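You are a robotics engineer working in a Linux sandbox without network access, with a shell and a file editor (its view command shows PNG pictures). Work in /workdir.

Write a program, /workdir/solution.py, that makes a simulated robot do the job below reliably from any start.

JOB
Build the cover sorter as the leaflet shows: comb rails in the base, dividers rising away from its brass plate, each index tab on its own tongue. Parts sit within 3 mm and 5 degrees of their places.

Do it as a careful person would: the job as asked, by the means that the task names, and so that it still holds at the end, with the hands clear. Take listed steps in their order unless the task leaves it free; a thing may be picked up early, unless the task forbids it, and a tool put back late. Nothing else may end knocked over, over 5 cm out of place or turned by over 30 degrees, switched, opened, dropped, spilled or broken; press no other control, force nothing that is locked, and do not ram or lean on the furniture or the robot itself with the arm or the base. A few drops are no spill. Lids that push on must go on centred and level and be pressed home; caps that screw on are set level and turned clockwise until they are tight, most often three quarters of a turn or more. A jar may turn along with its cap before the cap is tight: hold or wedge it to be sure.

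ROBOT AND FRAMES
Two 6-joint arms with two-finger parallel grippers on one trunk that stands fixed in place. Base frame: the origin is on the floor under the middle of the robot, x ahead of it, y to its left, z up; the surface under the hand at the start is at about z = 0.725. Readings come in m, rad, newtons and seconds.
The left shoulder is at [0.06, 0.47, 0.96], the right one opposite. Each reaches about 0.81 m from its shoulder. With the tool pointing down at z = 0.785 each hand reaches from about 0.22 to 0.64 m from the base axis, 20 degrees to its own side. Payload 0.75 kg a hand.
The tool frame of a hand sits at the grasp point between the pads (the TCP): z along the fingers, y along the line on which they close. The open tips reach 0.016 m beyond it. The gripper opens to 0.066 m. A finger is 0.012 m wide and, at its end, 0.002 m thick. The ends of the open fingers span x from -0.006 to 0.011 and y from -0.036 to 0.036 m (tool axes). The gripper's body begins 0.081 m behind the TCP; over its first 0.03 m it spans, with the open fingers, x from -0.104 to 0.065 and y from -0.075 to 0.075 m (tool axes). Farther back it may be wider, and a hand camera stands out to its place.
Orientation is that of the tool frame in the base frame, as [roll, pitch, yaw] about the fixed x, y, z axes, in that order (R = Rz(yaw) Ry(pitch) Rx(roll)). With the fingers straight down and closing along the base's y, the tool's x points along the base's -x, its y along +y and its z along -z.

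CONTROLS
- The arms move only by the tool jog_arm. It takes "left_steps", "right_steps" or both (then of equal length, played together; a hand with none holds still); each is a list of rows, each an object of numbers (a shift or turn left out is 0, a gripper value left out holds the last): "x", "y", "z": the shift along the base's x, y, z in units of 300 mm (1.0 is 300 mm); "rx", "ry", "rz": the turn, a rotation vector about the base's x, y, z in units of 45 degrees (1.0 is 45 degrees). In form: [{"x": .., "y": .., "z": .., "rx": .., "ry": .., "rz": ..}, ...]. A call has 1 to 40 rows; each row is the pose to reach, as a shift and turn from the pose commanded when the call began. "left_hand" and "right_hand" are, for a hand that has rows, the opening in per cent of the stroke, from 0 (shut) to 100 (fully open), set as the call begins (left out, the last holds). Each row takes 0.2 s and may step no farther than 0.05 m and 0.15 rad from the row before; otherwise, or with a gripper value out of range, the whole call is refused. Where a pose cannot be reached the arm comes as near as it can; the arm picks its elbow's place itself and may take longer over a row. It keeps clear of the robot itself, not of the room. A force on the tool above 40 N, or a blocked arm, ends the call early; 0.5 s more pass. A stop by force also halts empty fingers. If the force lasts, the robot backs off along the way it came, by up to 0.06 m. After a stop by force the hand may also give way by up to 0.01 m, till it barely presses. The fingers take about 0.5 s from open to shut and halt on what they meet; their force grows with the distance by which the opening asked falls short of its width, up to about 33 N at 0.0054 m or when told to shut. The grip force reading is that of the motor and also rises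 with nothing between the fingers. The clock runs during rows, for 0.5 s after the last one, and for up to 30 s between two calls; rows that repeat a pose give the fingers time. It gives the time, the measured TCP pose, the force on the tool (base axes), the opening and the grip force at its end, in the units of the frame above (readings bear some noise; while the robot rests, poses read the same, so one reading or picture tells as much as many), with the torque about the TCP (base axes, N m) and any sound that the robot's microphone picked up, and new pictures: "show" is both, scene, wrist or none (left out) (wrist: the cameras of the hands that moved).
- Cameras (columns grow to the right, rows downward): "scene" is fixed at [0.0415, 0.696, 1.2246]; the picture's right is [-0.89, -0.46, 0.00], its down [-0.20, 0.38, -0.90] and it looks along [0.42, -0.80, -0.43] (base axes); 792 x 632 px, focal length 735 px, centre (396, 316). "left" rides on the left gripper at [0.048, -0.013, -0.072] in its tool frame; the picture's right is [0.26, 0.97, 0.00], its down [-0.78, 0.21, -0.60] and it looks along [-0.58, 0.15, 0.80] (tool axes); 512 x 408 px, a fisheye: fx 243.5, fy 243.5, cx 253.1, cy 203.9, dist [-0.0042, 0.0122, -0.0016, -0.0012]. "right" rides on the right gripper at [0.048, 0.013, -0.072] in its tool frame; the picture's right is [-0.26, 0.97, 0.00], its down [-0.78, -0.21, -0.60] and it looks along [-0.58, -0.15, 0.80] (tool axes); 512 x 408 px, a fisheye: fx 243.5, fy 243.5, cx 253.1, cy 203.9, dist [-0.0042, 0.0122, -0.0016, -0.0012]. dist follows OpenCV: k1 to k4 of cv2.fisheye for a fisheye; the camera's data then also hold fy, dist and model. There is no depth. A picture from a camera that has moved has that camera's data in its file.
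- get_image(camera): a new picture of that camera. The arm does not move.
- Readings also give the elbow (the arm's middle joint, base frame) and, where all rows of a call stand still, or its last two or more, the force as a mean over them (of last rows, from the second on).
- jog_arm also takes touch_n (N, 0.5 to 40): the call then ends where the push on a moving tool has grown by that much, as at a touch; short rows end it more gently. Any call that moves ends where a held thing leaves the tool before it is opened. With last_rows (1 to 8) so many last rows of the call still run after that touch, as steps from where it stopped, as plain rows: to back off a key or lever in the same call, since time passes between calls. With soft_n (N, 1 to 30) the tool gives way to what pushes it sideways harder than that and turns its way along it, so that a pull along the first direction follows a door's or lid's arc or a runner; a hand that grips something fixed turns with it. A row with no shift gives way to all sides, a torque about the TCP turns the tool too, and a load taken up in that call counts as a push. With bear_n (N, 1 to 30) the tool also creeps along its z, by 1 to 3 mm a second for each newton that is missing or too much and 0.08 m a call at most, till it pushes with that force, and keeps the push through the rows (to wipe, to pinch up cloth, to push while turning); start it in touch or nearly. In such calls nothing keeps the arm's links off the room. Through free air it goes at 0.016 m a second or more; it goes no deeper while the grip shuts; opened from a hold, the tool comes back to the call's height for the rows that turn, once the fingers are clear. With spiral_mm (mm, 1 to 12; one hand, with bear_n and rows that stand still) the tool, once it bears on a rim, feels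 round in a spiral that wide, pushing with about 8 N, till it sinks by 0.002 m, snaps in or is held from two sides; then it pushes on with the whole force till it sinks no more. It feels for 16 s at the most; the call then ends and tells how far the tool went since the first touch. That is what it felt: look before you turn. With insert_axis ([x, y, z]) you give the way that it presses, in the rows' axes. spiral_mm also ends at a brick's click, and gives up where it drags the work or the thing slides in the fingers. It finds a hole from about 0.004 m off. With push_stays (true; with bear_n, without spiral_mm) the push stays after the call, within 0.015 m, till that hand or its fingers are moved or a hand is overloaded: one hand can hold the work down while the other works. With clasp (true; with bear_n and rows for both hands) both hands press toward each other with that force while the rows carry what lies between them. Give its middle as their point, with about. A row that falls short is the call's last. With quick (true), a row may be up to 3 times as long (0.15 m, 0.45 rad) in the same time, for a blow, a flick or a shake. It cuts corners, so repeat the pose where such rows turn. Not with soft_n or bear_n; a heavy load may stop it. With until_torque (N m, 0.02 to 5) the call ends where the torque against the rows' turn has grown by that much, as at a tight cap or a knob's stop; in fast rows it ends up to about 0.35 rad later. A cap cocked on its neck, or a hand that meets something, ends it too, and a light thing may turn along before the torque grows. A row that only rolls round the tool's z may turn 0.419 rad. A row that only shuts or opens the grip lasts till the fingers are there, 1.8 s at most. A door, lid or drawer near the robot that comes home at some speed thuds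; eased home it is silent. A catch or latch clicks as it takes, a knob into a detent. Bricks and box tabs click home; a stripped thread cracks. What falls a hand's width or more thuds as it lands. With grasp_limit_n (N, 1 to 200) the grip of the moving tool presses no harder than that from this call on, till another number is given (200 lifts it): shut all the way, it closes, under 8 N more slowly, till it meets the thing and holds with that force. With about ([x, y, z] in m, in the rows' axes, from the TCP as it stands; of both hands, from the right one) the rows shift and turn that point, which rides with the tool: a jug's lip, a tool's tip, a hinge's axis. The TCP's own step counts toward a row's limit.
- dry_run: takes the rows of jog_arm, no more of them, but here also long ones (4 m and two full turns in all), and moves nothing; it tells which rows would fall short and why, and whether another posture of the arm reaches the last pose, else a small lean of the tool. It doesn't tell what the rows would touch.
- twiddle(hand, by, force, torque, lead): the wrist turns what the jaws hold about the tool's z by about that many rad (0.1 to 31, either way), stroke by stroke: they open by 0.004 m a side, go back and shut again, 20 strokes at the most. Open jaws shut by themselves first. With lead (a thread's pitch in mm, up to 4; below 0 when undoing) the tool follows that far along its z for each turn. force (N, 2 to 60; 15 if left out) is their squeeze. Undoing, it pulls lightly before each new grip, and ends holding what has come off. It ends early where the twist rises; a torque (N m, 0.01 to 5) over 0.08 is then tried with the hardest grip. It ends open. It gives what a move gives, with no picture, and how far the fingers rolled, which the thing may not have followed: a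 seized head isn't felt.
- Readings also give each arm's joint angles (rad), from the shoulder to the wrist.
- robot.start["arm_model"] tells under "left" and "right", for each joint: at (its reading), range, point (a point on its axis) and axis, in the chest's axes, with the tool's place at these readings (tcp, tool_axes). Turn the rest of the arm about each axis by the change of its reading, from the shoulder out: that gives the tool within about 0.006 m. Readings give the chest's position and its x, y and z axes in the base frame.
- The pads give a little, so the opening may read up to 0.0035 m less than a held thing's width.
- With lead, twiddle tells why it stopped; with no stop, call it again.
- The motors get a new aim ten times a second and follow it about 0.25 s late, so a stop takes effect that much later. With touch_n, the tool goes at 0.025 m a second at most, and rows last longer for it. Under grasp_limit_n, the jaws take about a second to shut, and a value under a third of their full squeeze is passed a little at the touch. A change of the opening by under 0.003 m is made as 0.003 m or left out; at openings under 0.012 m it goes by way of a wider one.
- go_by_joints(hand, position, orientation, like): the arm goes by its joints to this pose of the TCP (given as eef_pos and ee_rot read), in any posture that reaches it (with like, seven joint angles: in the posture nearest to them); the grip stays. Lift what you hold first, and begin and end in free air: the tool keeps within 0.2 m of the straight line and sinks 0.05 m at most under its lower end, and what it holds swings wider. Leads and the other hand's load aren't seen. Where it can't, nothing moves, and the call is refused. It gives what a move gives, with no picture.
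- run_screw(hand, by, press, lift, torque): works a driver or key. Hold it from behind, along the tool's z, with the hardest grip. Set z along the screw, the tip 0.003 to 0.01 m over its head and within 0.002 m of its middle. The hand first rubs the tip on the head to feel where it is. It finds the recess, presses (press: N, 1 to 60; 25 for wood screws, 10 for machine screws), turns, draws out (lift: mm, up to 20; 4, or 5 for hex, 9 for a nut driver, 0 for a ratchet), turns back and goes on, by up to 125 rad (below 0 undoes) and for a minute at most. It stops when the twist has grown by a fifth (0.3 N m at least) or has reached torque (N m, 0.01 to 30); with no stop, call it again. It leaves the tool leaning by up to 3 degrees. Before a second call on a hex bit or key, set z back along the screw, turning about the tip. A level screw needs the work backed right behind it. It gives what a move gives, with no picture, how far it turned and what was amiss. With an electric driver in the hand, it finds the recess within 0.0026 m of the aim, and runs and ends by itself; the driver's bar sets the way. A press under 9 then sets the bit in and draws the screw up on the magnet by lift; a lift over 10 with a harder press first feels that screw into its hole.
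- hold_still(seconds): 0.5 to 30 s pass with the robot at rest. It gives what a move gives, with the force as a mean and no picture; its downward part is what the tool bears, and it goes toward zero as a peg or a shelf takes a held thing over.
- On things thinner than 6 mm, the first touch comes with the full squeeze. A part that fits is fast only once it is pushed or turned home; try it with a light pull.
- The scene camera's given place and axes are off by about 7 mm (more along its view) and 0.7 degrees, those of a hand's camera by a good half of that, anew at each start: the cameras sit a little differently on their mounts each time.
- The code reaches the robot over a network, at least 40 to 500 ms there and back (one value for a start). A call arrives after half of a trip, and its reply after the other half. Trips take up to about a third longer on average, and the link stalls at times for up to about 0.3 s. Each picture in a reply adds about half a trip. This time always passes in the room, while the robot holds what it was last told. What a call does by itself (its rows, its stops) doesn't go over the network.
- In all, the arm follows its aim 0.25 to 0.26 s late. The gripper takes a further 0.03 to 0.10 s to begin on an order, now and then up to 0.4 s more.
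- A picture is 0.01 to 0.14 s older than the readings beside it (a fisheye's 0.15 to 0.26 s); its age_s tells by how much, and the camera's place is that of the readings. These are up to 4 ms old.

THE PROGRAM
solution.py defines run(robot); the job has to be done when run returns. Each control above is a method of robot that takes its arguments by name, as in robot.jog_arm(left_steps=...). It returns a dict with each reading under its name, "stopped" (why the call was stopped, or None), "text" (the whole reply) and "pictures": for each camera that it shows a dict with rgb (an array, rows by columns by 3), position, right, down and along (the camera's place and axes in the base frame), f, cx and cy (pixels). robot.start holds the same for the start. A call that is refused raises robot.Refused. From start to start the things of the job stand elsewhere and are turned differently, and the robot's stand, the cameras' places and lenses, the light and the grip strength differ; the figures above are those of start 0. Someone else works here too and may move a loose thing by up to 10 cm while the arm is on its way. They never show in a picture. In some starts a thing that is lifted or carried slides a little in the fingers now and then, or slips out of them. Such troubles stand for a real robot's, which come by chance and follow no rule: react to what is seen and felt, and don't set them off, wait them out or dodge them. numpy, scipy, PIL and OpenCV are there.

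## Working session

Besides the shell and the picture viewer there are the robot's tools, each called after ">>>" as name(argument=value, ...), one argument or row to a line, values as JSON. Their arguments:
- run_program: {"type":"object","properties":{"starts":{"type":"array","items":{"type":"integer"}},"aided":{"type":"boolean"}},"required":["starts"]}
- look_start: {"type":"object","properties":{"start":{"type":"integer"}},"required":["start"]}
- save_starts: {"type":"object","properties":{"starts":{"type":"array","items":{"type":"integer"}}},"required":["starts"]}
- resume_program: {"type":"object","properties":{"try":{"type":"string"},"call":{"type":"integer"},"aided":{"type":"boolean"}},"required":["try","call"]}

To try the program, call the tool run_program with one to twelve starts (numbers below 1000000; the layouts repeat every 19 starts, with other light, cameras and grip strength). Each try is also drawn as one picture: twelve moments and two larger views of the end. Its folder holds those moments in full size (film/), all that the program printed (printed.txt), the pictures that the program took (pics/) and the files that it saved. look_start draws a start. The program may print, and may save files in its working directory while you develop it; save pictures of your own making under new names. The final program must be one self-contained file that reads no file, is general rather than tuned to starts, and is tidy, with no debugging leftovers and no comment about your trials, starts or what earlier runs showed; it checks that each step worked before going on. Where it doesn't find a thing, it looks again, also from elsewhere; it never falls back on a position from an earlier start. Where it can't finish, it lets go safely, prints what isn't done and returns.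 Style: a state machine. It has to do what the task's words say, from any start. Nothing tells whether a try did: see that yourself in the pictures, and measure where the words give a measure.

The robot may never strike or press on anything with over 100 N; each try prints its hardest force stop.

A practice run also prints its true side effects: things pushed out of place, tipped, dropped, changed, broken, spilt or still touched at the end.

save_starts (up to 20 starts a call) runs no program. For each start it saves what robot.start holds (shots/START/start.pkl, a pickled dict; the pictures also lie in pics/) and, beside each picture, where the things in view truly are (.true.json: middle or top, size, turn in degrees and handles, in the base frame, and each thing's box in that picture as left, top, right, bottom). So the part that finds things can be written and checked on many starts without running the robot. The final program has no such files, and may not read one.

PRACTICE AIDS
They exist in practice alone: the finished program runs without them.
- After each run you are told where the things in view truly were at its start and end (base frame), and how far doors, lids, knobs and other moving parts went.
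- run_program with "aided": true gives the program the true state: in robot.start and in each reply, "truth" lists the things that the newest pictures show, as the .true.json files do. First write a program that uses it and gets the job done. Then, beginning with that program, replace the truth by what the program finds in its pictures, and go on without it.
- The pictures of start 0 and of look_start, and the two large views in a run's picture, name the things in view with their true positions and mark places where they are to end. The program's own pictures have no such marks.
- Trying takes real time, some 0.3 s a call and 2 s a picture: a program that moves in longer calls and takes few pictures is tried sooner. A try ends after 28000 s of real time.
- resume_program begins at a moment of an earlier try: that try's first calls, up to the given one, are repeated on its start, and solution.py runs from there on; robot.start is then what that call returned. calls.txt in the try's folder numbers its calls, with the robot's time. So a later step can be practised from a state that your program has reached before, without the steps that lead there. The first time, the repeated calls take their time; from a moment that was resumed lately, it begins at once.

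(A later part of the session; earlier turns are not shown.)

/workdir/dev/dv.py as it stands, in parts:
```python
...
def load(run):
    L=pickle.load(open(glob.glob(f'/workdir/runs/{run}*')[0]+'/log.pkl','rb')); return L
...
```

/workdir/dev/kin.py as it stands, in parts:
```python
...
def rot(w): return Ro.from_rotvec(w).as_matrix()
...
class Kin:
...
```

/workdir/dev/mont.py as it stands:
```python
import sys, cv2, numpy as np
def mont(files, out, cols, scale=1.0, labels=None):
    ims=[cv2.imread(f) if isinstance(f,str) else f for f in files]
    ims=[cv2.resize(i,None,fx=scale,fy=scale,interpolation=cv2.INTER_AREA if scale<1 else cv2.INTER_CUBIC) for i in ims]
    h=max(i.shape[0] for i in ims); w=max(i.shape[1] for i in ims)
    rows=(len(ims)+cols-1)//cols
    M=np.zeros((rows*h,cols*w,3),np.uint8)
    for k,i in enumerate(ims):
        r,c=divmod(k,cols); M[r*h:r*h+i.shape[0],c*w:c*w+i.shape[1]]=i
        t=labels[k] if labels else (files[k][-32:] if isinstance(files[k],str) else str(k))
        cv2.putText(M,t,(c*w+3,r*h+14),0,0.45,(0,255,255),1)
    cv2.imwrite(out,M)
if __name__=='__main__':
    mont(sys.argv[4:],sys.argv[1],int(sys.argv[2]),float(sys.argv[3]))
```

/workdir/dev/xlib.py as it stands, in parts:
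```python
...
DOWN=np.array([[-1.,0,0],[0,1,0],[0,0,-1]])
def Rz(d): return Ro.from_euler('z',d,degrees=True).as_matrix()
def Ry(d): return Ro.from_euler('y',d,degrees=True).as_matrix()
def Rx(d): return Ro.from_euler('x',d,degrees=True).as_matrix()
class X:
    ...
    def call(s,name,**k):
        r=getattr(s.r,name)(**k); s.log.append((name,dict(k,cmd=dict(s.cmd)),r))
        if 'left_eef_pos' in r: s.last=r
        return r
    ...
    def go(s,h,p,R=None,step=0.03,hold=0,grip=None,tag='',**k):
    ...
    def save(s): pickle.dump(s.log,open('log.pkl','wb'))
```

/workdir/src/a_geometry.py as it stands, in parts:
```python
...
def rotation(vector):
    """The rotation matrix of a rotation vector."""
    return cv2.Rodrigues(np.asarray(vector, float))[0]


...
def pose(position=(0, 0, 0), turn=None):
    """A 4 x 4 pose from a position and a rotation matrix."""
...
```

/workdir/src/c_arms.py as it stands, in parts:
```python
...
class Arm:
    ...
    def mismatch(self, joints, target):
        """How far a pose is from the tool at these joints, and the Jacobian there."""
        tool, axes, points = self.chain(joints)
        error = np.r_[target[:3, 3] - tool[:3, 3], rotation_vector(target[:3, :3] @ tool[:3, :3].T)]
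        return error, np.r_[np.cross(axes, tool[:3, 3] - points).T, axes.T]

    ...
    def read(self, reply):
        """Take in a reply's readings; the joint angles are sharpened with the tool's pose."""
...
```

View /workdir/dev/m1.png

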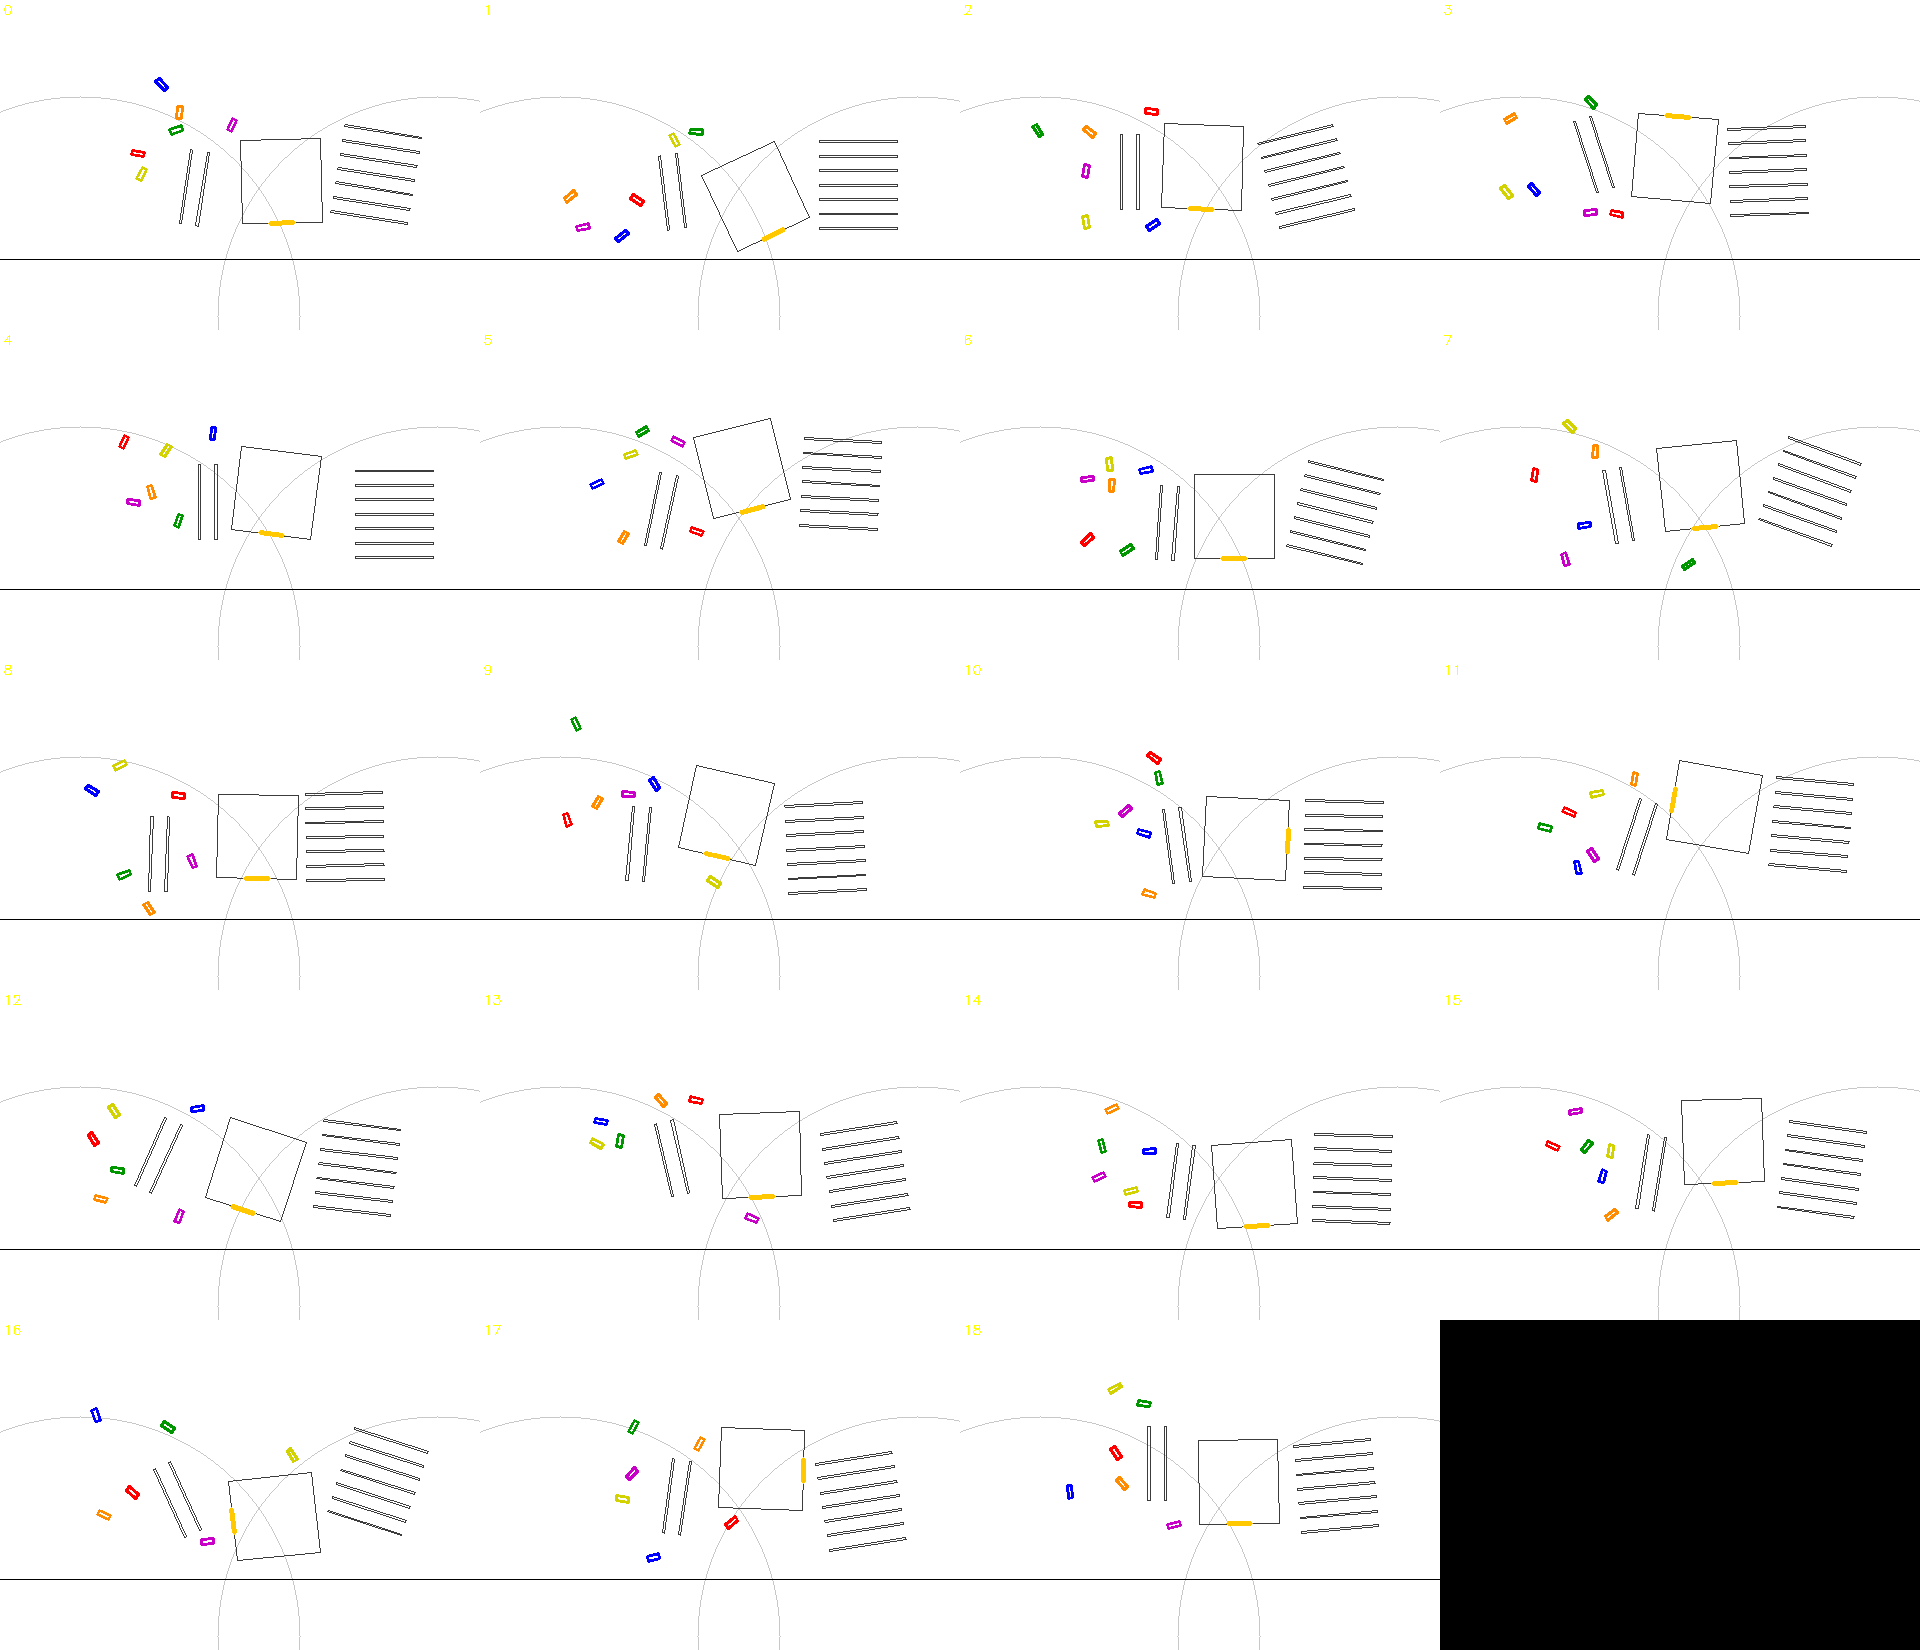

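```bash
cd /workdir; cat dev/e2.py; cat > dev/a9.py <<'E'
exec(open('/workdir/dev/dv.py').read())
L=load('004'); arms={h:Arm(h,L[0][2]) for h in('left','right')}
def ik(a,G,q):
    for _ in range(20):
        e,J=a.mismatch(q,G); q=q+np.linalg.solve(J,e)
    return q
prev={}
for i,(n,k,r) in enumerate(L[1:],1):
    if n!='jog_arm': print(i,n); continue
    for h,a in arms.items():
        if h+'_steps' not in k: continue
        q0=a.joints; a.read(r); p,R=k['cmd'][h]; qc=ik(a,pose(p,R),a.joints)
        d=qc-prev.get(h,qc); prev[h]=qc
        f=lambda v:' '.join('%6.1f'%x for x in v*1e3)
        if i<64: print('%2d %s dcmd %s | dq %s | lag %s'%(i,h[0],f(d),f(a.joints-q0),f(a.joints-qc)))
E
python dev/a9.py
```

```text
def run(robot):
    x=X(robot)
    try:
        h='right'; K=Kin(robot.start,h)
        r=x.call('dry_run',right_steps=[{'x':0.01}]); print(r['text'])
        x.go('left',[0.30,0.3,1.0],DOWN)
        p=np.array([0.40,-0.08,0.86]); R=Rz(20)@DOWN
        x.go(h,[0.40,-0.08,0.98],R)
        r=x.call('go_by_joints',hand=h,position=list(p),orientation=list(Ro.from_matrix(R).as_euler('xyz'))); print(r['text'])
        x.cmd[h]=(p,R)
        q0=K.ik(T(R,p),np.array(r[h+'_joint angles'])[J6])
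        def jq(d,**k):
            M=K.fk(q0+d); r=x.go(h,M[:3,3],M[:3,:3],**k)
            q=K.ik(readT(r,h),q0); print('   cmd',np.round(d*1e3,1),'got',np.round((q-q0)*1e3,1))
        jq(np.zeros(6),show='wrist')
        r=x.call('hold_still',seconds=5); print(r['text'])
        u=np.array([1,-1,-1,1,1,1.])
        for i,a in enumerate([5,10,15,20,25,30,35,40,45,50,51,52,53,54,55,50,45,40,35,30,25,20,15,10,5,0,-5,-10,-15,-20,-22,-24,-26,-20,-10,0,10,20,30,40]):
            jq(u*a*1e-3,hold=1,**({'show':'wrist'} if i%3==0 else {}))
        for a in [-60,60,-60,60]:
            jq(u*a*1e-3,hold=0,show='wrist'); jq(u*a*1e-3,hold=3); jq(u*a*1e-3,hold=10)
        for a in [-60,60,-60,60]:
            jq(u*a*1e-3,hold=3,step=0.004)
    finally: x.save()
1 dry_run
 2 l dcmd    0.0    0.0    0.0    0.0    0.0    0.0 | dq -478.9 -717.4 1090.4   10.3 -375.6 -485.0 | lag   -1.7    8.2  -19.4    8.2   23.0   -8.5
 3 r dcmd    0.0    0.0    0.0    0.0    0.0    0.0 | dq  500.9  509.4 -762.4   -0.5  238.8  155.4 | lag   -2.4  -16.0   27.3   -2.6  -15.7   -1.1
4 go_by_joints
 5 r dcmd   -0.0   79.0  267.6    0.0 -346.5   -0.1 | dq    0.2  103.0  237.4    1.7 -324.8    0.7 | lag   -2.3    8.1   -2.9   -0.9    6.0   -0.2
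6 hold_still
 7 r dcmd    5.0   -5.0   -5.0    5.0    5.0    5.0 | dq    5.2    1.6    4.0   -0.0   -1.9    4.1 | lag   -2.1   14.7    6.1   -6.0   -0.9   -1.2
 8 r dcmd    5.0   -5.0   -5.0    5.0    5.0    5.0 | dq    4.8    0.7   -1.8    8.1    6.1    0.5 | lag   -2.3   20.4    9.3   -2.9    0.2   -5.7
 9 r dcmd    5.0   -5.0   -5.0    5.0    5.0    5.0 | dq    4.1    0.0   -6.1    4.7    5.7    9.8 | lag   -3.2   25.4    8.3   -3.2    0.9   -0.8
10 r dcmd    5.0   -5.0   -5.0    5.0    5.0    5.0 | dq    7.0   -0.4   -1.2    1.6    0.9    6.8 | lag   -1.2   29.9   12.0   -6.6   -3.2    1.0
11 r dcmd    5.0   -5.0   -5.0    5.0    5.0    5.0 | dq    3.1    0.3  -10.3    9.8    8.0    0.6 | lag   -3.1   35.2    6.8   -1.8   -0.2   -3.5
12 r dcmd    5.0   -5.0   -5.0    5.0    5.0    5.0 | dq    5.9   -0.1   -3.9    4.3    4.1    5.0 | lag   -2.2   40.1    7.9   -2.5   -1.1   -3.4
13 r dcmd    5.0   -5.0   -5.0    5.0    5.0    5.0 | dq    7.3   -1.5   -3.2    0.3    4.6    5.6 | lag    0.1   43.6    9.7   -7.1   -1.5   -2.9
14 r dcmd    5.0   -5.0   -5.0    5.0    5.0    5.0 | dq    2.8   -0.2   -5.7   11.7    7.2    6.9 | lag   -2.1   48.4    9.0   -0.5    0.7   -1.0
15 r dcmd    5.0   -5.0   -5.0    5.0    5.0    5.0 | dq    3.7   -0.4   -6.5    2.1    5.6    3.2 | lag   -3.4   53.0    7.5   -3.3    1.3   -2.8
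16 r dcmd    5.0   -5.0   -5.0    5.0    5.0    5.0 | dq    4.8   -4.9   -8.2    8.7    5.8    2.4 | lag   -3.6   53.1    4.2    0.4    2.1   -5.4
17 r dcmd    1.0   -1.0   -1.0    1.0    1.0    1.0 | dq    0.9   -3.7   -0.5    0.2    0.3   -0.5 | lag   -3.6   50.4    4.7   -0.4    1.4   -6.9
18 r dcmd    1.0   -1.0   -1.0    1.0    1.0    1.0 | dq    1.1   -1.2    0.2   -0.1    0.2    1.6 | lag   -3.6   50.2    5.9   -1.6    0.5   -6.3
19 r dcmd    1.0   -1.0   -1.0    1.0    1.0    1.0 | dq    2.0   -1.8   -0.6    0.0    1.7    2.0 | lag   -2.6   49.4    6.4   -2.5    1.2   -5.2
20 r dcmd    1.0   -1.0   -1.0    1.0    1.0    1.0 | dq    0.9   -1.7   -0.8    0.1    0.7    1.0 | lag   -2.7   48.7    6.5   -3.5    0.9   -5.3
21 r dcmd    1.0   -1.0   -1.0    1.0    1.0    1.0 | dq    1.2   -0.4   -0.4   -0.2   -0.1    0.5 | lag   -2.5   49.3    7.1   -4.7   -0.2   -5.7
22 r dcmd   -5.0    5.0    5.0   -5.0   -5.0   -5.0 | dq   -0.7   -0.3   -0.4    0.0   -5.6   -0.4 | lag    1.8   43.9    1.7    0.4   -0.9   -1.1
23 r dcmd   -5.0    5.0    5.0   -5.0   -5.0   -5.0 | dq   -6.7   -1.0   10.0    0.2   -6.4   -6.2 | lag    0.1   37.9    6.7    5.5   -2.2   -2.3
24 r dcmd   -5.0    5.0    5.0   -5.0   -5.0   -5.0 | dq   -3.1   -0.1    2.0  -10.5   -4.0   -0.2 | lag    2.0   32.9    3.7    0.1   -1.2    2.5
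25 r dcmd   -5.0    5.0    5.0   -5.0   -5.0   -5.0 | dq   -5.7   -0.1    5.6    0.4   -6.4   -7.4 | lag    1.3   27.8    4.2    5.5   -2.6    0.1
26 r dcmd   -5.0    5.0    5.0   -5.0   -5.0   -5.0 | dq   -3.2   -1.1    1.7   -9.8   -0.5   -0.2 | lag    3.1   21.7    0.9    0.7    1.8    4.9
27 r dcmd   -5.0    5.0    5.0   -5.0   -5.0   -5.0 | dq   -7.2   -0.4    9.1   -5.4   -7.0   -7.4 | lag    0.9   16.3    5.0    0.3   -0.1    2.5
28 r dcmd   -5.0    5.0    5.0   -5.0   -5.0   -5.0 | dq   -5.2    1.2    4.4    0.5   -5.2   -4.4 | lag    0.7   12.4    4.4    5.7   -0.4    3.2
29 r dcmd   -5.0    5.0    5.0   -5.0   -5.0   -5.0 | dq   -4.0   -0.3    8.8   -5.2   -8.7   -9.3 | lag    1.7    7.2    8.2    5.6   -4.1   -1.1
30 r dcmd   -5.0    5.0    5.0   -5.0   -5.0   -5.0 | dq   -4.6    4.1    0.7  -10.6   -0.4   -1.1 | lag    2.1    6.3    3.9   -0.1    0.5    2.8
31 r dcmd   -5.0    5.0    5.0   -5.0   -5.0   -5.0 | dq   -6.1    3.3    4.9   -0.4   -6.9   -5.2 | lag    1.0    4.6    3.8    4.5   -1.4    2.6
32 r dcmd   -5.0    5.0    5.0   -5.0   -5.0   -5.0 | dq   -2.9    1.6    9.1  -10.2   -6.7   -2.1 | lag    3.1    1.2    7.9   -0.7   -3.1    5.5
33 r dcmd   -5.0    5.0    5.0   -5.0   -5.0   -5.0 | dq   -6.7    8.9    0.1    0.4   -1.1   -6.9 | lag    1.3    5.1    2.9    4.7    0.8    3.5
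34 r dcmd   -5.0    5.0    5.0   -5.0   -5.0   -5.0 | dq   -3.5    2.7    6.9  -10.4   -6.3   -7.0 | lag    2.9    2.7    4.9   -0.8   -0.5    1.5
35 r dcmd   -5.0    5.0    5.0   -5.0   -5.0   -5.0 | dq   -6.7    9.6    1.2   -0.9   -2.8   -5.3 | lag    1.1    7.3    1.1    3.4    1.7    1.2
36 r dcmd   -5.0    5.0    5.0   -5.0   -5.0   -5.0 | dq   -3.8    3.3    8.6  -10.0   -8.6   -1.5 | lag    2.4    5.6    4.7   -1.6   -1.8    4.7
37 r dcmd   -2.0    2.0    2.0   -2.0   -2.0   -2.0 | dq    0.1    0.4    2.2   -1.2   -0.4    0.3 | lag    4.5    4.0    4.9   -0.9   -0.2    7.0
38 r dcmd   -2.0    2.0    2.0   -2.0   -2.0   -2.0 | dq   -4.2    2.3    5.1   -0.7   -4.9   -2.0 | lag    2.3    4.2    8.0    0.5   -3.2    7.0
39 r dcmd   -2.0    2.0    2.0   -2.0   -2.0   -2.0 | dq   -1.4    2.9    0.0   -1.9    0.2   -7.3 | lag    2.8    5.1    6.0    0.6   -0.9    1.7
40 r dcmd    6.0   -6.0   -6.0    6.0    6.0    6.0 | dq    1.3    0.2   -0.6    0.8    1.4   -0.4 | lag   -1.8   11.2   11.5   -4.6   -5.5   -4.8
41 r dcmd   10.0  -10.0  -10.0   10.0   10.0   10.0 | dq    9.1    0.5  -13.0   12.8   15.3   12.6 | lag   -2.7   21.7    8.5   -1.8   -0.2   -2.2
42 r dcmd   10.0  -10.0  -10.0   10.0   10.0   10.0 | dq    9.5   -0.5   -0.6    9.9    0.5    4.0 | lag   -3.2   31.2   17.8   -1.9   -9.7   -8.2
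43 r dcmd   10.0  -10.0  -10.0   10.0   10.0   10.0 | dq   11.3    0.1  -11.7    6.8   12.4   17.4 | lag   -1.9   41.3   16.1   -5.1   -7.2   -0.8
44 r dcmd   10.0  -10.0  -10.0   10.0   10.0   10.0 | dq    9.4   -5.3   -9.5   12.1    9.7    5.3 | lag   -2.5   46.0   16.6   -2.9   -7.5   -5.5
45 r dcmd   10.0  -10.0  -10.0   10.0   10.0   10.0 | dq    9.7   -6.5  -17.1   10.1   17.9   13.2 | lag   -2.8   49.5    9.5   -2.9    0.3   -2.3
46 r dcmd   10.0  -10.0  -10.0   10.0   10.0   10.0 | dq   11.2  -14.3   -3.7    5.8    3.1    9.4 | lag   -1.6   45.2   15.8   -7.1   -6.6   -2.9
47 r dcmd -100.0   99.9  100.1 -100.0 -100.0 -100.0 | dq  -98.8   57.8   89.0  -85.7  -95.9  -97.8 | lag   -0.4    3.0    4.7    7.1   -2.5   -0.7
48 r dcmd    0.0   -0.0    0.0    0.0   -0.0    0.0 | dq   -1.1   -0.1    3.6   -1.0   -3.4   -0.8 | lag   -1.4    2.9    8.3    6.1   -5.9   -1.5
49 r dcmd   -0.0   -0.0   -0.0    0.0    0.0   -0.0 | dq   -0.4    1.5    0.1   -0.6    0.2   -0.1 | lag   -1.8    4.4    8.4    5.6   -5.6   -1.6
50 r dcmd  120.0 -119.9 -120.1  120.0  120.0  120.0 | dq  117.8  -78.2 -107.4  112.1  115.1  117.7 | lag   -4.0   46.1   21.1   -2.3  -10.5   -4.0
51 r dcmd    0.0    0.0   -0.0    0.0    0.0    0.0 | dq    0.9   -0.4   -4.0    0.6    2.6    0.4 | lag   -3.2   45.7   17.1   -1.7   -8.0   -3.6
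52 r dcmd   -0.0   -0.0    0.0   -0.0   -0.0   -0.0 | dq    0.8   -1.6   -2.3   -0.1    0.3   -0.1 | lag   -2.4   44.0   14.8   -1.8   -7.7   -3.7
53 r dcmd -120.0  119.9  120.1 -120.0 -120.0 -120.0 | dq -115.9   80.7  105.1 -114.0 -107.7 -118.2 | lag    1.7    4.8   -0.1    4.2    4.6   -1.8
54 r dcmd    0.0   -0.0    0.0   -0.0   -0.0    0.0 | dq    0.1    1.3    1.3   -0.8   -0.2   -0.7 | lag    1.8    6.1    1.2    3.4    4.4   -2.5
55 r dcmd    0.0    0.0   -0.0    0.0    0.0    0.0 | dq   -0.9    3.4    0.6   -1.4   -1.6    0.3 | lag    0.8    9.5    1.8    2.0    2.9   -2.2
56 r dcmd  120.0 -119.9 -120.1  120.0  120.0  120.0 | dq  113.7  -78.3 -113.9  118.0  116.9  116.2 | lag   -5.5   51.2    8.0   -0.0   -0.3   -6.0
57 r dcmd    0.0    0.0    0.0   -0.0   -0.0    0.0 | dq    2.5   -1.7   -2.9    0.4    2.0    2.1 | lag   -3.0   49.5    5.1    0.4    1.7   -3.9
58 r dcmd   -0.0    0.0   -0.0    0.0    0.0   -0.0 | dq    0.5   -1.8   -0.3    0.4   -0.4    0.2 | lag   -2.5   47.7    4.8    0.8    1.3   -3.8
59 r dcmd -120.0  119.9  120.1 -120.0 -120.0 -120.0 | dq -116.5   76.3  120.4 -117.0 -123.4 -113.6 | lag    1.0    4.0    5.0    3.8   -2.1    2.7
60 r dcmd  120.0 -119.9 -120.1  120.0  120.0  120.0 | dq  117.4  -79.6 -113.2  113.7  116.9  116.9 | lag   -1.6   44.4   11.9   -2.4   -5.2   -0.4
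61 r dcmd -120.0  119.9  120.1 -120.0 -120.0 -120.0 | dq -115.2   83.4  112.3 -115.7 -113.8 -115.0 | lag    3.2    7.9    4.1    1.8    1.0    4.6
62 r dcmd  120.0 -119.9 -120.1  120.0  120.0  120.0 | dq  113.9  -80.1 -116.4  116.1  120.6  110.4 | lag   -2.8   47.7    7.8   -2.1    1.6   -5.0
```

```bash
cd /workdir; cat >> dev/a9.py <<'E'
a=arms['right']; J=a.mismatch(a.joints,np.eye(4))[1]; print(a.joints); print(J); print(a.axes); print(J@np.array([0,-4,7,0,-7,0]))
print(L[7][2]['text'])
E
python dev/a9.py | tail -45
```

```text
52 r dcmd   -0.0   -0.0    0.0   -0.0   -0.0   -0.0 | dq    0.8   -1.6   -2.3   -0.1    0.3   -0.1 | lag   -2.4   44.0   14.8   -1.8   -7.7   -3.7
53 r dcmd -120.0  119.9  120.1 -120.0 -120.0 -120.0 | dq -115.9   80.7  105.1 -114.0 -107.7 -118.2 | lag    1.7    4.8   -0.1    4.2    4.6   -1.8
54 r dcmd    0.0   -0.0    0.0   -0.0   -0.0    0.0 | dq    0.1    1.3    1.3   -0.8   -0.2   -0.7 | lag    1.8    6.1    1.2    3.4    4.4   -2.5
55 r dcmd    0.0    0.0   -0.0    0.0    0.0    0.0 | dq   -0.9    3.4    0.6   -1.4   -1.6    0.3 | lag    0.8    9.5    1.8    2.0    2.9   -2.2
56 r dcmd  120.0 -119.9 -120.1  120.0  120.0  120.0 | dq  113.7  -78.3 -113.9  118.0  116.9  116.2 | lag   -5.5   51.2    8.0   -0.0   -0.3   -6.0
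57 r dcmd    0.0    0.0    0.0   -0.0   -0.0    0.0 | dq    2.5   -1.7   -2.9    0.4    2.0    2.1 | lag   -3.0   49.5    5.1    0.4    1.7   -3.9
58 r dcmd   -0.0    0.0   -0.0    0.0    0.0   -0.0 | dq    0.5   -1.8   -0.3    0.4   -0.4    0.2 | lag   -2.5   47.7    4.8    0.8    1.3   -3.8
59 r dcmd -120.0  119.9  120.1 -120.0 -120.0 -120.0 | dq -116.5   76.3  120.4 -117.0 -123.4 -113.6 | lag    1.0    4.0    5.0    3.8   -2.1    2.7
60 r dcmd  120.0 -119.9 -120.1  120.0  120.0  120.0 | dq  117.4  -79.6 -113.2  113.7  116.9  116.9 | lag   -1.6   44.4   11.9   -2.4   -5.2   -0.4
61 r dcmd -120.0  119.9  120.1 -120.0 -120.0 -120.0 | dq -115.2   83.4  112.3 -115.7 -113.8 -115.0 | lag    3.2    7.9    4.1    1.8    1.0    4.6
62 r dcmd  120.0 -119.9 -120.1  120.0  120.0  120.0 | dq  113.9  -80.1 -116.4  116.1  120.6  110.4 | lag   -2.8   47.7    7.8   -2.1    1.6   -5.0
[0.9112 0.6615 1.176  0.0583 1.3019 0.559 ]
[[-0.4188 -0.048  -0.1707 -0.1501 -0.1248  0.0001]
 [ 0.3107 -0.0619 -0.2201  0.1201 -0.1559 -0.0001]
 [ 0.     -0.5213 -0.29    0.0108 -0.0004 -0.    ]
 [ 0.     -0.7902 -0.7902  0.5911 -0.7795 -0.0428]
 [ 0.      0.6128  0.6128  0.7623  0.6239  0.0365]
 [ 1.      0.     -0.     -0.2636  0.0562 -0.9984]]
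[[ 0.      0.      1.    ]
 [-0.3431  0.9393  0.    ]
 [-0.3431  0.9393  0.    ]
 [ 0.9105  0.3326 -0.2457]
 [-0.3434  0.9392 -0.0012]
 [-0.009  -0.0045 -0.9999]]
[-0.1291 -0.2018  0.058   3.0857 -2.5288 -0.3931]
clock: 14.6
left_eef_pos: [0.2993, 0.3004, 1.0025]
left_ee_rot: [-3.14, -0.014, 3.14]
left_wrist_force: [0.7, -1.4, -0.1]
left_torque: [0.08, 0.0, 0.0]
left_grip_width: 0.0659
left_grip_force: 0.0
left_joint angles: [0.609, -0.188, 0.0, 1.972, 0.01, 1.368, 0.604]
left_elbow: [0.0619, 0.469, 1.2658]
right_eef_pos: [0.3975, -0.0809, 0.8548]
right_ee_rot: [-3.133, -0.012, -2.793]
right_wrist_force: [-1.0, -1.6, -0.7]
right_torque: [0.05, -0.02, 0.05]
right_grip_width: 0.0659
right_grip_force: 0.1
right_joint angles: [0.857, 0.684, 0.0, 1.229, 0.0, 1.244, 0.508]
right_elbow: [0.2138, -0.2921, 1.1549]
right joints allow a turn about the tool's z of: [2.443, -3.491]
chest position: [0.0001, -0.0001, 0.96]
chest axes: [[1.0, 0.0, 0.0], [0.0, 1.0, 0.0], [0.0, 0.0, 1.0]]
```

```bash
cd /workdir; cat > dev/a10.py <<'E'
exec(open('/workdir/dev/dv.py').read())
L=load('004'); a=Arm('right',L[0][2]); Rr=rotation(EZ*-.857)
for i,(n,k,r) in enumerate(L[1:],1):
    if n!='jog_arm' or 'right_steps' not in k or i<7: continue
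    a.read(r); p,R=k['cmd']['right']; e,J=a.mismatch(a.joints,pose(p,R)); Rr=rotation(-EZ*a.joints[0])
    f=lambda v:' '.join('%6.1f'%x for x in v*1e3)
    print('%2d rad/tan/z %s | rot %s'%(i,f(-Rr@e[:3]),f(-Rr@e[3:])),r['right_wrist_force'])
E
python dev/a10.py
```

```text
 7 rad/tan/z   -3.1   -2.2   -9.3 | rot   -5.7   19.9    1.0 [-1.0, -1.6, -0.7]
 8 rad/tan/z   -4.8   -1.8  -13.2 | rot   -2.8   29.8    4.3 [-2.2, -3.2, -0.6]
 9 rad/tan/z   -5.0   -2.3  -15.5 | rot   -3.1   34.5   -1.4 [-1.6, -1.0, 0.0]
10 rad/tan/z   -5.7   -1.9  -19.0 | rot   -6.3   38.8   -0.2 [-0.7, -0.8, -0.5]
11 rad/tan/z   -5.1   -2.0  -20.2 | rot   -1.8   41.7    0.9 [-1.5, -1.8, -1.1]
12 rad/tan/z   -5.5   -1.6  -23.1 | rot   -2.4   46.8    1.9 [2.5, 2.4, -0.3]
13 rad/tan/z   -6.1   -1.3  -25.5 | rot   -6.9   51.7    4.9 [-0.1, -0.4, -1.2]
14 rad/tan/z   -6.6   -1.2  -27.9 | rot   -0.5   58.1   -1.0 [1.3, 0.8, -2.8]
15 rad/tan/z   -6.5   -2.4  -29.9 | rot   -3.3   61.7    0.4 [-0.1, -0.1, -1.5]
16 rad/tan/z   -5.5   -1.8  -29.0 | rot    0.2   59.1    1.9 [0.3, 0.2, -1.4]
17 rad/tan/z   -5.2   -2.0  -27.8 | rot   -0.6   56.2    3.4 [2.1, 2.3, -1.8]
18 rad/tan/z   -5.3   -2.2  -28.1 | rot   -1.7   56.4    3.1 [0.0, 0.5, -2.3]
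19 rad/tan/z   -5.5   -1.9  -27.8 | rot   -2.6   56.7    3.3 [0.7, 0.7, -1.3]
20 rad/tan/z   -5.3   -2.1  -27.5 | rot   -3.6   55.9    3.4 [2.4, 3.1, -0.9]
21 rad/tan/z   -5.3   -2.2  -28.0 | rot   -4.8   55.9    4.3 [1.0, 0.7, -2.0]
22 rad/tan/z   -3.4    1.0  -23.5 | rot    0.4   44.7    2.8 [2.8, 3.3, -1.5]
23 rad/tan/z   -4.2    1.1  -21.8 | rot    5.3   42.3    0.8 [3.4, 4.3, -0.4]
24 rad/tan/z   -3.3    1.1  -18.2 | rot    0.1   35.4   -0.6 [0.6, 0.7, -0.7]
25 rad/tan/z   -2.9    1.7  -15.7 | rot    5.3   29.4   -0.4 [2.0, 2.3, 0.5]
26 rad/tan/z   -2.4    1.7  -11.6 | rot    0.8   24.6   -1.9 [0.7, 0.4, 0.3]
27 rad/tan/z   -2.8    0.5   -9.9 | rot    0.3   21.2   -1.7 [-1.5, -0.2, 0.2]
28 rad/tan/z   -2.3    1.4   -7.7 | rot    5.5   16.6   -4.2 [1.5, 0.7, 0.7]
29 rad/tan/z   -2.2    1.9   -6.1 | rot    5.3   11.3    1.0 [0.8, 0.5, 1.1]
30 rad/tan/z   -1.8    1.1   -4.4 | rot   -0.0   10.7   -0.6 [-1.3, -1.0, -0.1]
31 rad/tan/z   -1.3    1.4   -3.5 | rot    4.3    7.0   -3.0 [-0.1, -0.2, 2.1]
32 rad/tan/z   -1.9    1.5   -2.8 | rot   -0.7    6.0   -2.2 [0.2, 0.6, 1.4]
33 rad/tan/z   -1.6    1.6   -3.4 | rot    4.4    8.8   -3.7 [-0.1, 1.0, 1.9]
34 rad/tan/z   -1.7    1.3   -2.8 | rot   -0.7    7.1    1.6 [0.4, 0.0, -0.2]
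35 rad/tan/z   -1.5    1.2   -4.0 | rot    3.1   10.1   -1.3 [0.2, 1.4, 1.7]
36 rad/tan/z   -1.7    0.9   -4.1 | rot   -1.6    8.3   -1.7 [0.1, -0.1, 1.1]
37 rad/tan/z   -1.9    2.2   -3.4 | rot   -1.0    8.4   -2.1 [0.2, 1.1, 1.5]
38 rad/tan/z   -2.4    1.3   -4.4 | rot    0.3    8.9   -4.8 [-1.4, -2.0, 0.1]
39 rad/tan/z   -2.3    1.6   -4.2 | rot    0.5   10.1    1.0 [-1.4, -2.1, 0.4]
40 rad/tan/z   -3.8   -1.8   -8.9 | rot   -4.1   17.3    4.8 [-1.1, -1.7, -0.6]
41 rad/tan/z   -5.1   -1.7  -13.5 | rot   -1.6   30.0    0.2 [0.0, -1.7, -0.7]
42 rad/tan/z   -6.9   -2.0  -21.0 | rot   -1.7   39.3    5.7 [-1.4, -1.5, -0.7]
43 rad/tan/z   -7.7   -1.9  -25.8 | rot   -4.8   50.2    0.5 [0.0, -0.3, -0.3]
44 rad/tan/z   -7.9   -1.9  -28.5 | rot   -2.8   55.0    3.8 [0.7, -0.4, -1.1]
45 rad/tan/z   -7.2   -2.0  -28.4 | rot   -2.8   59.2    0.4 [0.4, 0.5, -1.6]
46 rad/tan/z   -6.8   -2.2  -28.2 | rot   -7.0   54.2    3.0 [0.4, -0.9, -1.7]
47 rad/tan/z   -1.5    1.1   -2.8 | rot    6.5    5.3   -2.6 [1.3, 1.2, 0.8]
48 rad/tan/z   -2.0    0.4   -3.7 | rot    5.7    5.4   -2.3 [0.3, 0.2, 0.4]
49 rad/tan/z   -2.4    0.1   -4.5 | rot    5.2    7.3   -2.4 [-0.5, 0.3, 1.5]
50 rad/tan/z   -6.7   -2.6  -30.4 | rot   -2.6   56.5   -0.1 [-0.2, -0.1, -3.1]
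51 rad/tan/z   -6.0   -2.0  -29.0 | rot   -1.9   54.7    0.4 [1.2, 0.1, -2.0]
52 rad/tan/z   -5.3   -1.6  -27.5 | rot   -2.0   51.0    1.2 [1.3, 0.7, -1.7]
53 rad/tan/z   -1.6    1.6   -2.4 | rot    3.8    9.4    1.5 [-0.5, 0.4, 0.7]
54 rad/tan/z   -2.2    1.5   -3.3 | rot    3.1   11.8    2.6 [-1.2, -0.1, 0.0]
55 rad/tan/z   -2.6    0.8   -5.2 | rot    1.8   14.3    2.0 [-0.7, -0.5, 2.1]
56 rad/tan/z   -5.4   -2.9  -29.2 | rot   -0.3   58.6    0.5 [0.5, -0.5, -1.5]
57 rad/tan/z   -4.9   -1.5  -27.5 | rot    0.2   56.1    0.9 [0.4, 1.6, -1.7]
58 rad/tan/z   -4.6   -1.2  -26.4 | rot    0.6   53.5    1.1 [1.2, 0.6, -0.2]
59 rad/tan/z   -1.9    1.2   -3.4 | rot    3.3    6.9   -3.2 [1.1, 1.2, 1.4]
60 rad/tan/z   -5.0   -1.3  -26.8 | rot   -2.5   51.1   -0.9 [1.7, 0.6, -0.5]
61 rad/tan/z   -2.7    2.0   -5.0 | rot    1.3   12.7   -2.2 [-1.5, -1.6, 1.1]
62 rad/tan/z   -5.5   -1.9  -27.4 | rot   -2.2   56.9    2.8 [0.4, 0.2, -2.1]
```

```bash
cd /workdir; cat > dev/e4.py <<'E'
def run(robot):
    x=X(robot); t0=time.time()
    import builtins; pr=builtins.print
    try:
        h='right'; K=Kin(robot.start,h)
        globals()['print']=lambda *a,**k:None
        x.go('left',[0.30,0.3,1.0],DOWN)
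        p=np.array([0.40,-0.02,0.86]); R=Rz(-90)@Rx(0)@Ry(25)@DOWN
        x.go(h,[0.40,-0.08,0.98],Rz(-45)@DOWN); x.go(h,[0.40,-0.05,0.98],R)
        r=x.call('go_by_joints',hand=h,position=list(p+[0,0,.04]),orientation=list(Ro.from_matrix(R).as_euler('xyz')))
        x.cmd[h]=(p+[0,0,.04],R); x.go(h,p,R,hold=3)
        for ax in range(3):
            e=np.eye(3)[ax]
            for a in list(range(2,25,2))+list(range(22,-1,-2)):
                x.go(h,p,rot(e*a*1e-3)@R,hold=1)
        for ax in range(2):
            e=np.eye(3)[ax]
            for a in list(range(1,15))+list(range(13,-1,-1)):
                x.go(h,p+e*a*.4e-3,R,hold=1)
        pr('wall',time.time()-t0,x.last['clock'],time.strftime('%X'))
    finally: x.save()
E
cat dev/xlib.py dev/kin.py dev/e4.py > solution.py
```

```text
(no output)
```

>>> run_program(
  starts=[0,5],
  aided=true,
)

```text
start 0: the program ran to its end; ended at 155 s after 133 calls; force stops 0; side effects: none; picture: runs/007_start0/film.png
truly, at the start (base frame, m): sorter base middle [0.415, -0.059, 0.735], turned -89.0 degrees; comb rail middle [0.401, 0.192, 0.759], turned -9.0 degrees; comb rail middle [0.394, 0.148, 0.759], turned -9.0 degrees; plywood divider middle [0.357, -0.297, 0.763], turned -99.0 degrees; plywood divider middle [0.32, -0.29, 0.773], turned -99.0 degrees; red index tab middle [0.488, 0.318, 0.738], turned -101.0 degrees; plywood divider middle [0.432, -0.309, 0.779], turned -99.0 degrees; orange index tab middle [0.596, 0.209, 0.738], turned -3.0 degrees; plywood divider middle [0.507, -0.321, 0.784], turned -99.0 degrees; yellow index tab middle [0.434, 0.309, 0.738], turned -25.0 degrees; plywood divider middle [0.395, -0.303, 0.79], turned -99.0 degrees; green index tab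 middle [0.55, 0.218, 0.738], turned 109.0 degrees; plywood divider middle [0.545, -0.327, 0.795], turned -99.0 degrees; blue index tab middle [0.67, 0.256, 0.738], turned -137.0 degrees; plywood divider middle [0.47, -0.315, 0.801], turned -99.0 degrees; purple index tab middle [0.564, 0.072, 0.738], turned 156.0 degrees
truly, at the end (base frame, m): sorter base middle [0.415, -0.059, 0.735], turned -89.0 degrees; comb rail middle [0.401, 0.192, 0.759], turned -9.0 degrees; comb rail middle [0.394, 0.148, 0.759], turned -9.0 degrees; plywood divider middle [0.357, -0.297, 0.763], turned -99.0 degrees; plywood divider middle [0.32, -0.29, 0.773], turned -99.0 degrees; red index tab middle [0.488, 0.318, 0.738], turned -101.0 degrees; plywood divider middle [0.432, -0.309, 0.779], turned -99.0 degrees; orange index tab middle [0.596, 0.209, 0.738], turned -3.0 degrees; plywood divider middle [0.507, -0.321, 0.784], turned -99.0 degrees; yellow index tab middle [0.434, 0.309, 0.738], turned -25.0 degrees; plywood divider middle [0.395, -0.303, 0.79], turned -99.0 degrees; green index tab middle [0.55, 0.218, 0.738], turned 109.0 degrees; plywood divider middle [0.545, -0.327, 0.795], turned -99.0 degrees; blue index tab middle [0.67, 0.256, 0.738], turned -137.0 degrees; plywood divider middle [0.47, -0.315, 0.801], turned -99.0 degrees; purple index tab middle [0.564, 0.072, 0.738], turned 156.0 degrees
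wall 145.64254522323608 154.8 08:09:31

start 5: the program ran to its end; ended at 140 s after 133 calls; force stops 0; side effects: none; picture: runs/007_start5/film.png
truly, at the start (base frame, m): sorter base middle [0.527, -0.008, 0.735], turned -76.0 degrees; comb rail middle [0.421, 0.226, 0.759], turned -12.0 degrees; comb rail middle [0.412, 0.183, 0.759], turned -12.0 degrees; plywood divider middle [0.411, -0.264, 0.763], turned -93.0 degrees; plywood divider middle [0.373, -0.262, 0.773], turned -93.0 degrees; red index tab middle [0.362, 0.111, 0.738], turned 71.0 degrees; plywood divider middle [0.487, -0.268, 0.779], turned -93.0 degrees; orange index tab middle [0.346, 0.304, 0.738], turned -27.0 degrees; plywood divider middle [0.563, -0.272, 0.784], turned -93.0 degrees; yellow index tab middle [0.564, 0.285, 0.738], turned 108.0 degrees; plywood divider middle [0.449, -0.266, 0.79], turned -93.0 degrees; green index tab middle [0.625, 0.254, 0.738], turned 117.0 degrees; plywood divider middle [0.601, -0.274, 0.795], turned -93.0 degrees; blue index tab middle [0.487, 0.374, 0.738], turned 113.0 degrees; plywood divider middle [0.525, -0.27, 0.801], turned -93.0 degrees; purple index tab middle [0.598, 0.161, 0.738], turned 62.0 degrees
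truly, at the end (base frame, m): sorter base middle [0.527, -0.008, 0.735], turned -76.0 degrees; comb rail middle [0.421, 0.226, 0.759], turned -12.0 degrees; comb rail middle [0.412, 0.183, 0.759], turned -12.0 degrees; plywood divider middle [0.411, -0.264, 0.763], turned -93.0 degrees; plywood divider middle [0.373, -0.262, 0.773], turned -93.0 degrees; red index tab middle [0.362, 0.111, 0.738], turned 71.0 degrees; plywood divider middle [0.487, -0.268, 0.779], turned -93.0 degrees; orange index tab middle [0.346, 0.304, 0.738], turned -27.0 degrees; plywood divider middle [0.563, -0.272, 0.784], turned -93.0 degrees; yellow index tab middle [0.564, 0.285, 0.738], turned 108.0 degrees; plywood divider middle [0.449, -0.266, 0.79], turned -93.0 degrees; green index tab middle [0.625, 0.254, 0.738], turned 117.0 degrees; plywood divider middle [0.601, -0.274, 0.795], turned -93.0 degrees; blue index tab middle [0.487, 0.374, 0.738], turned 113.0 degrees; plywood divider middle [0.525, -0.27, 0.801], turned -93.0 degrees; purple index tab middle [0.598, 0.161, 0.738], turned 62.0 degrees
wall 137.1341691017151 140.0 08:09:23
```

```bash
cd /workdir; ls runs
```

```text
002_start1
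003_start0
004_start0
005_start0
006_start0
007_start0
007_start5
```

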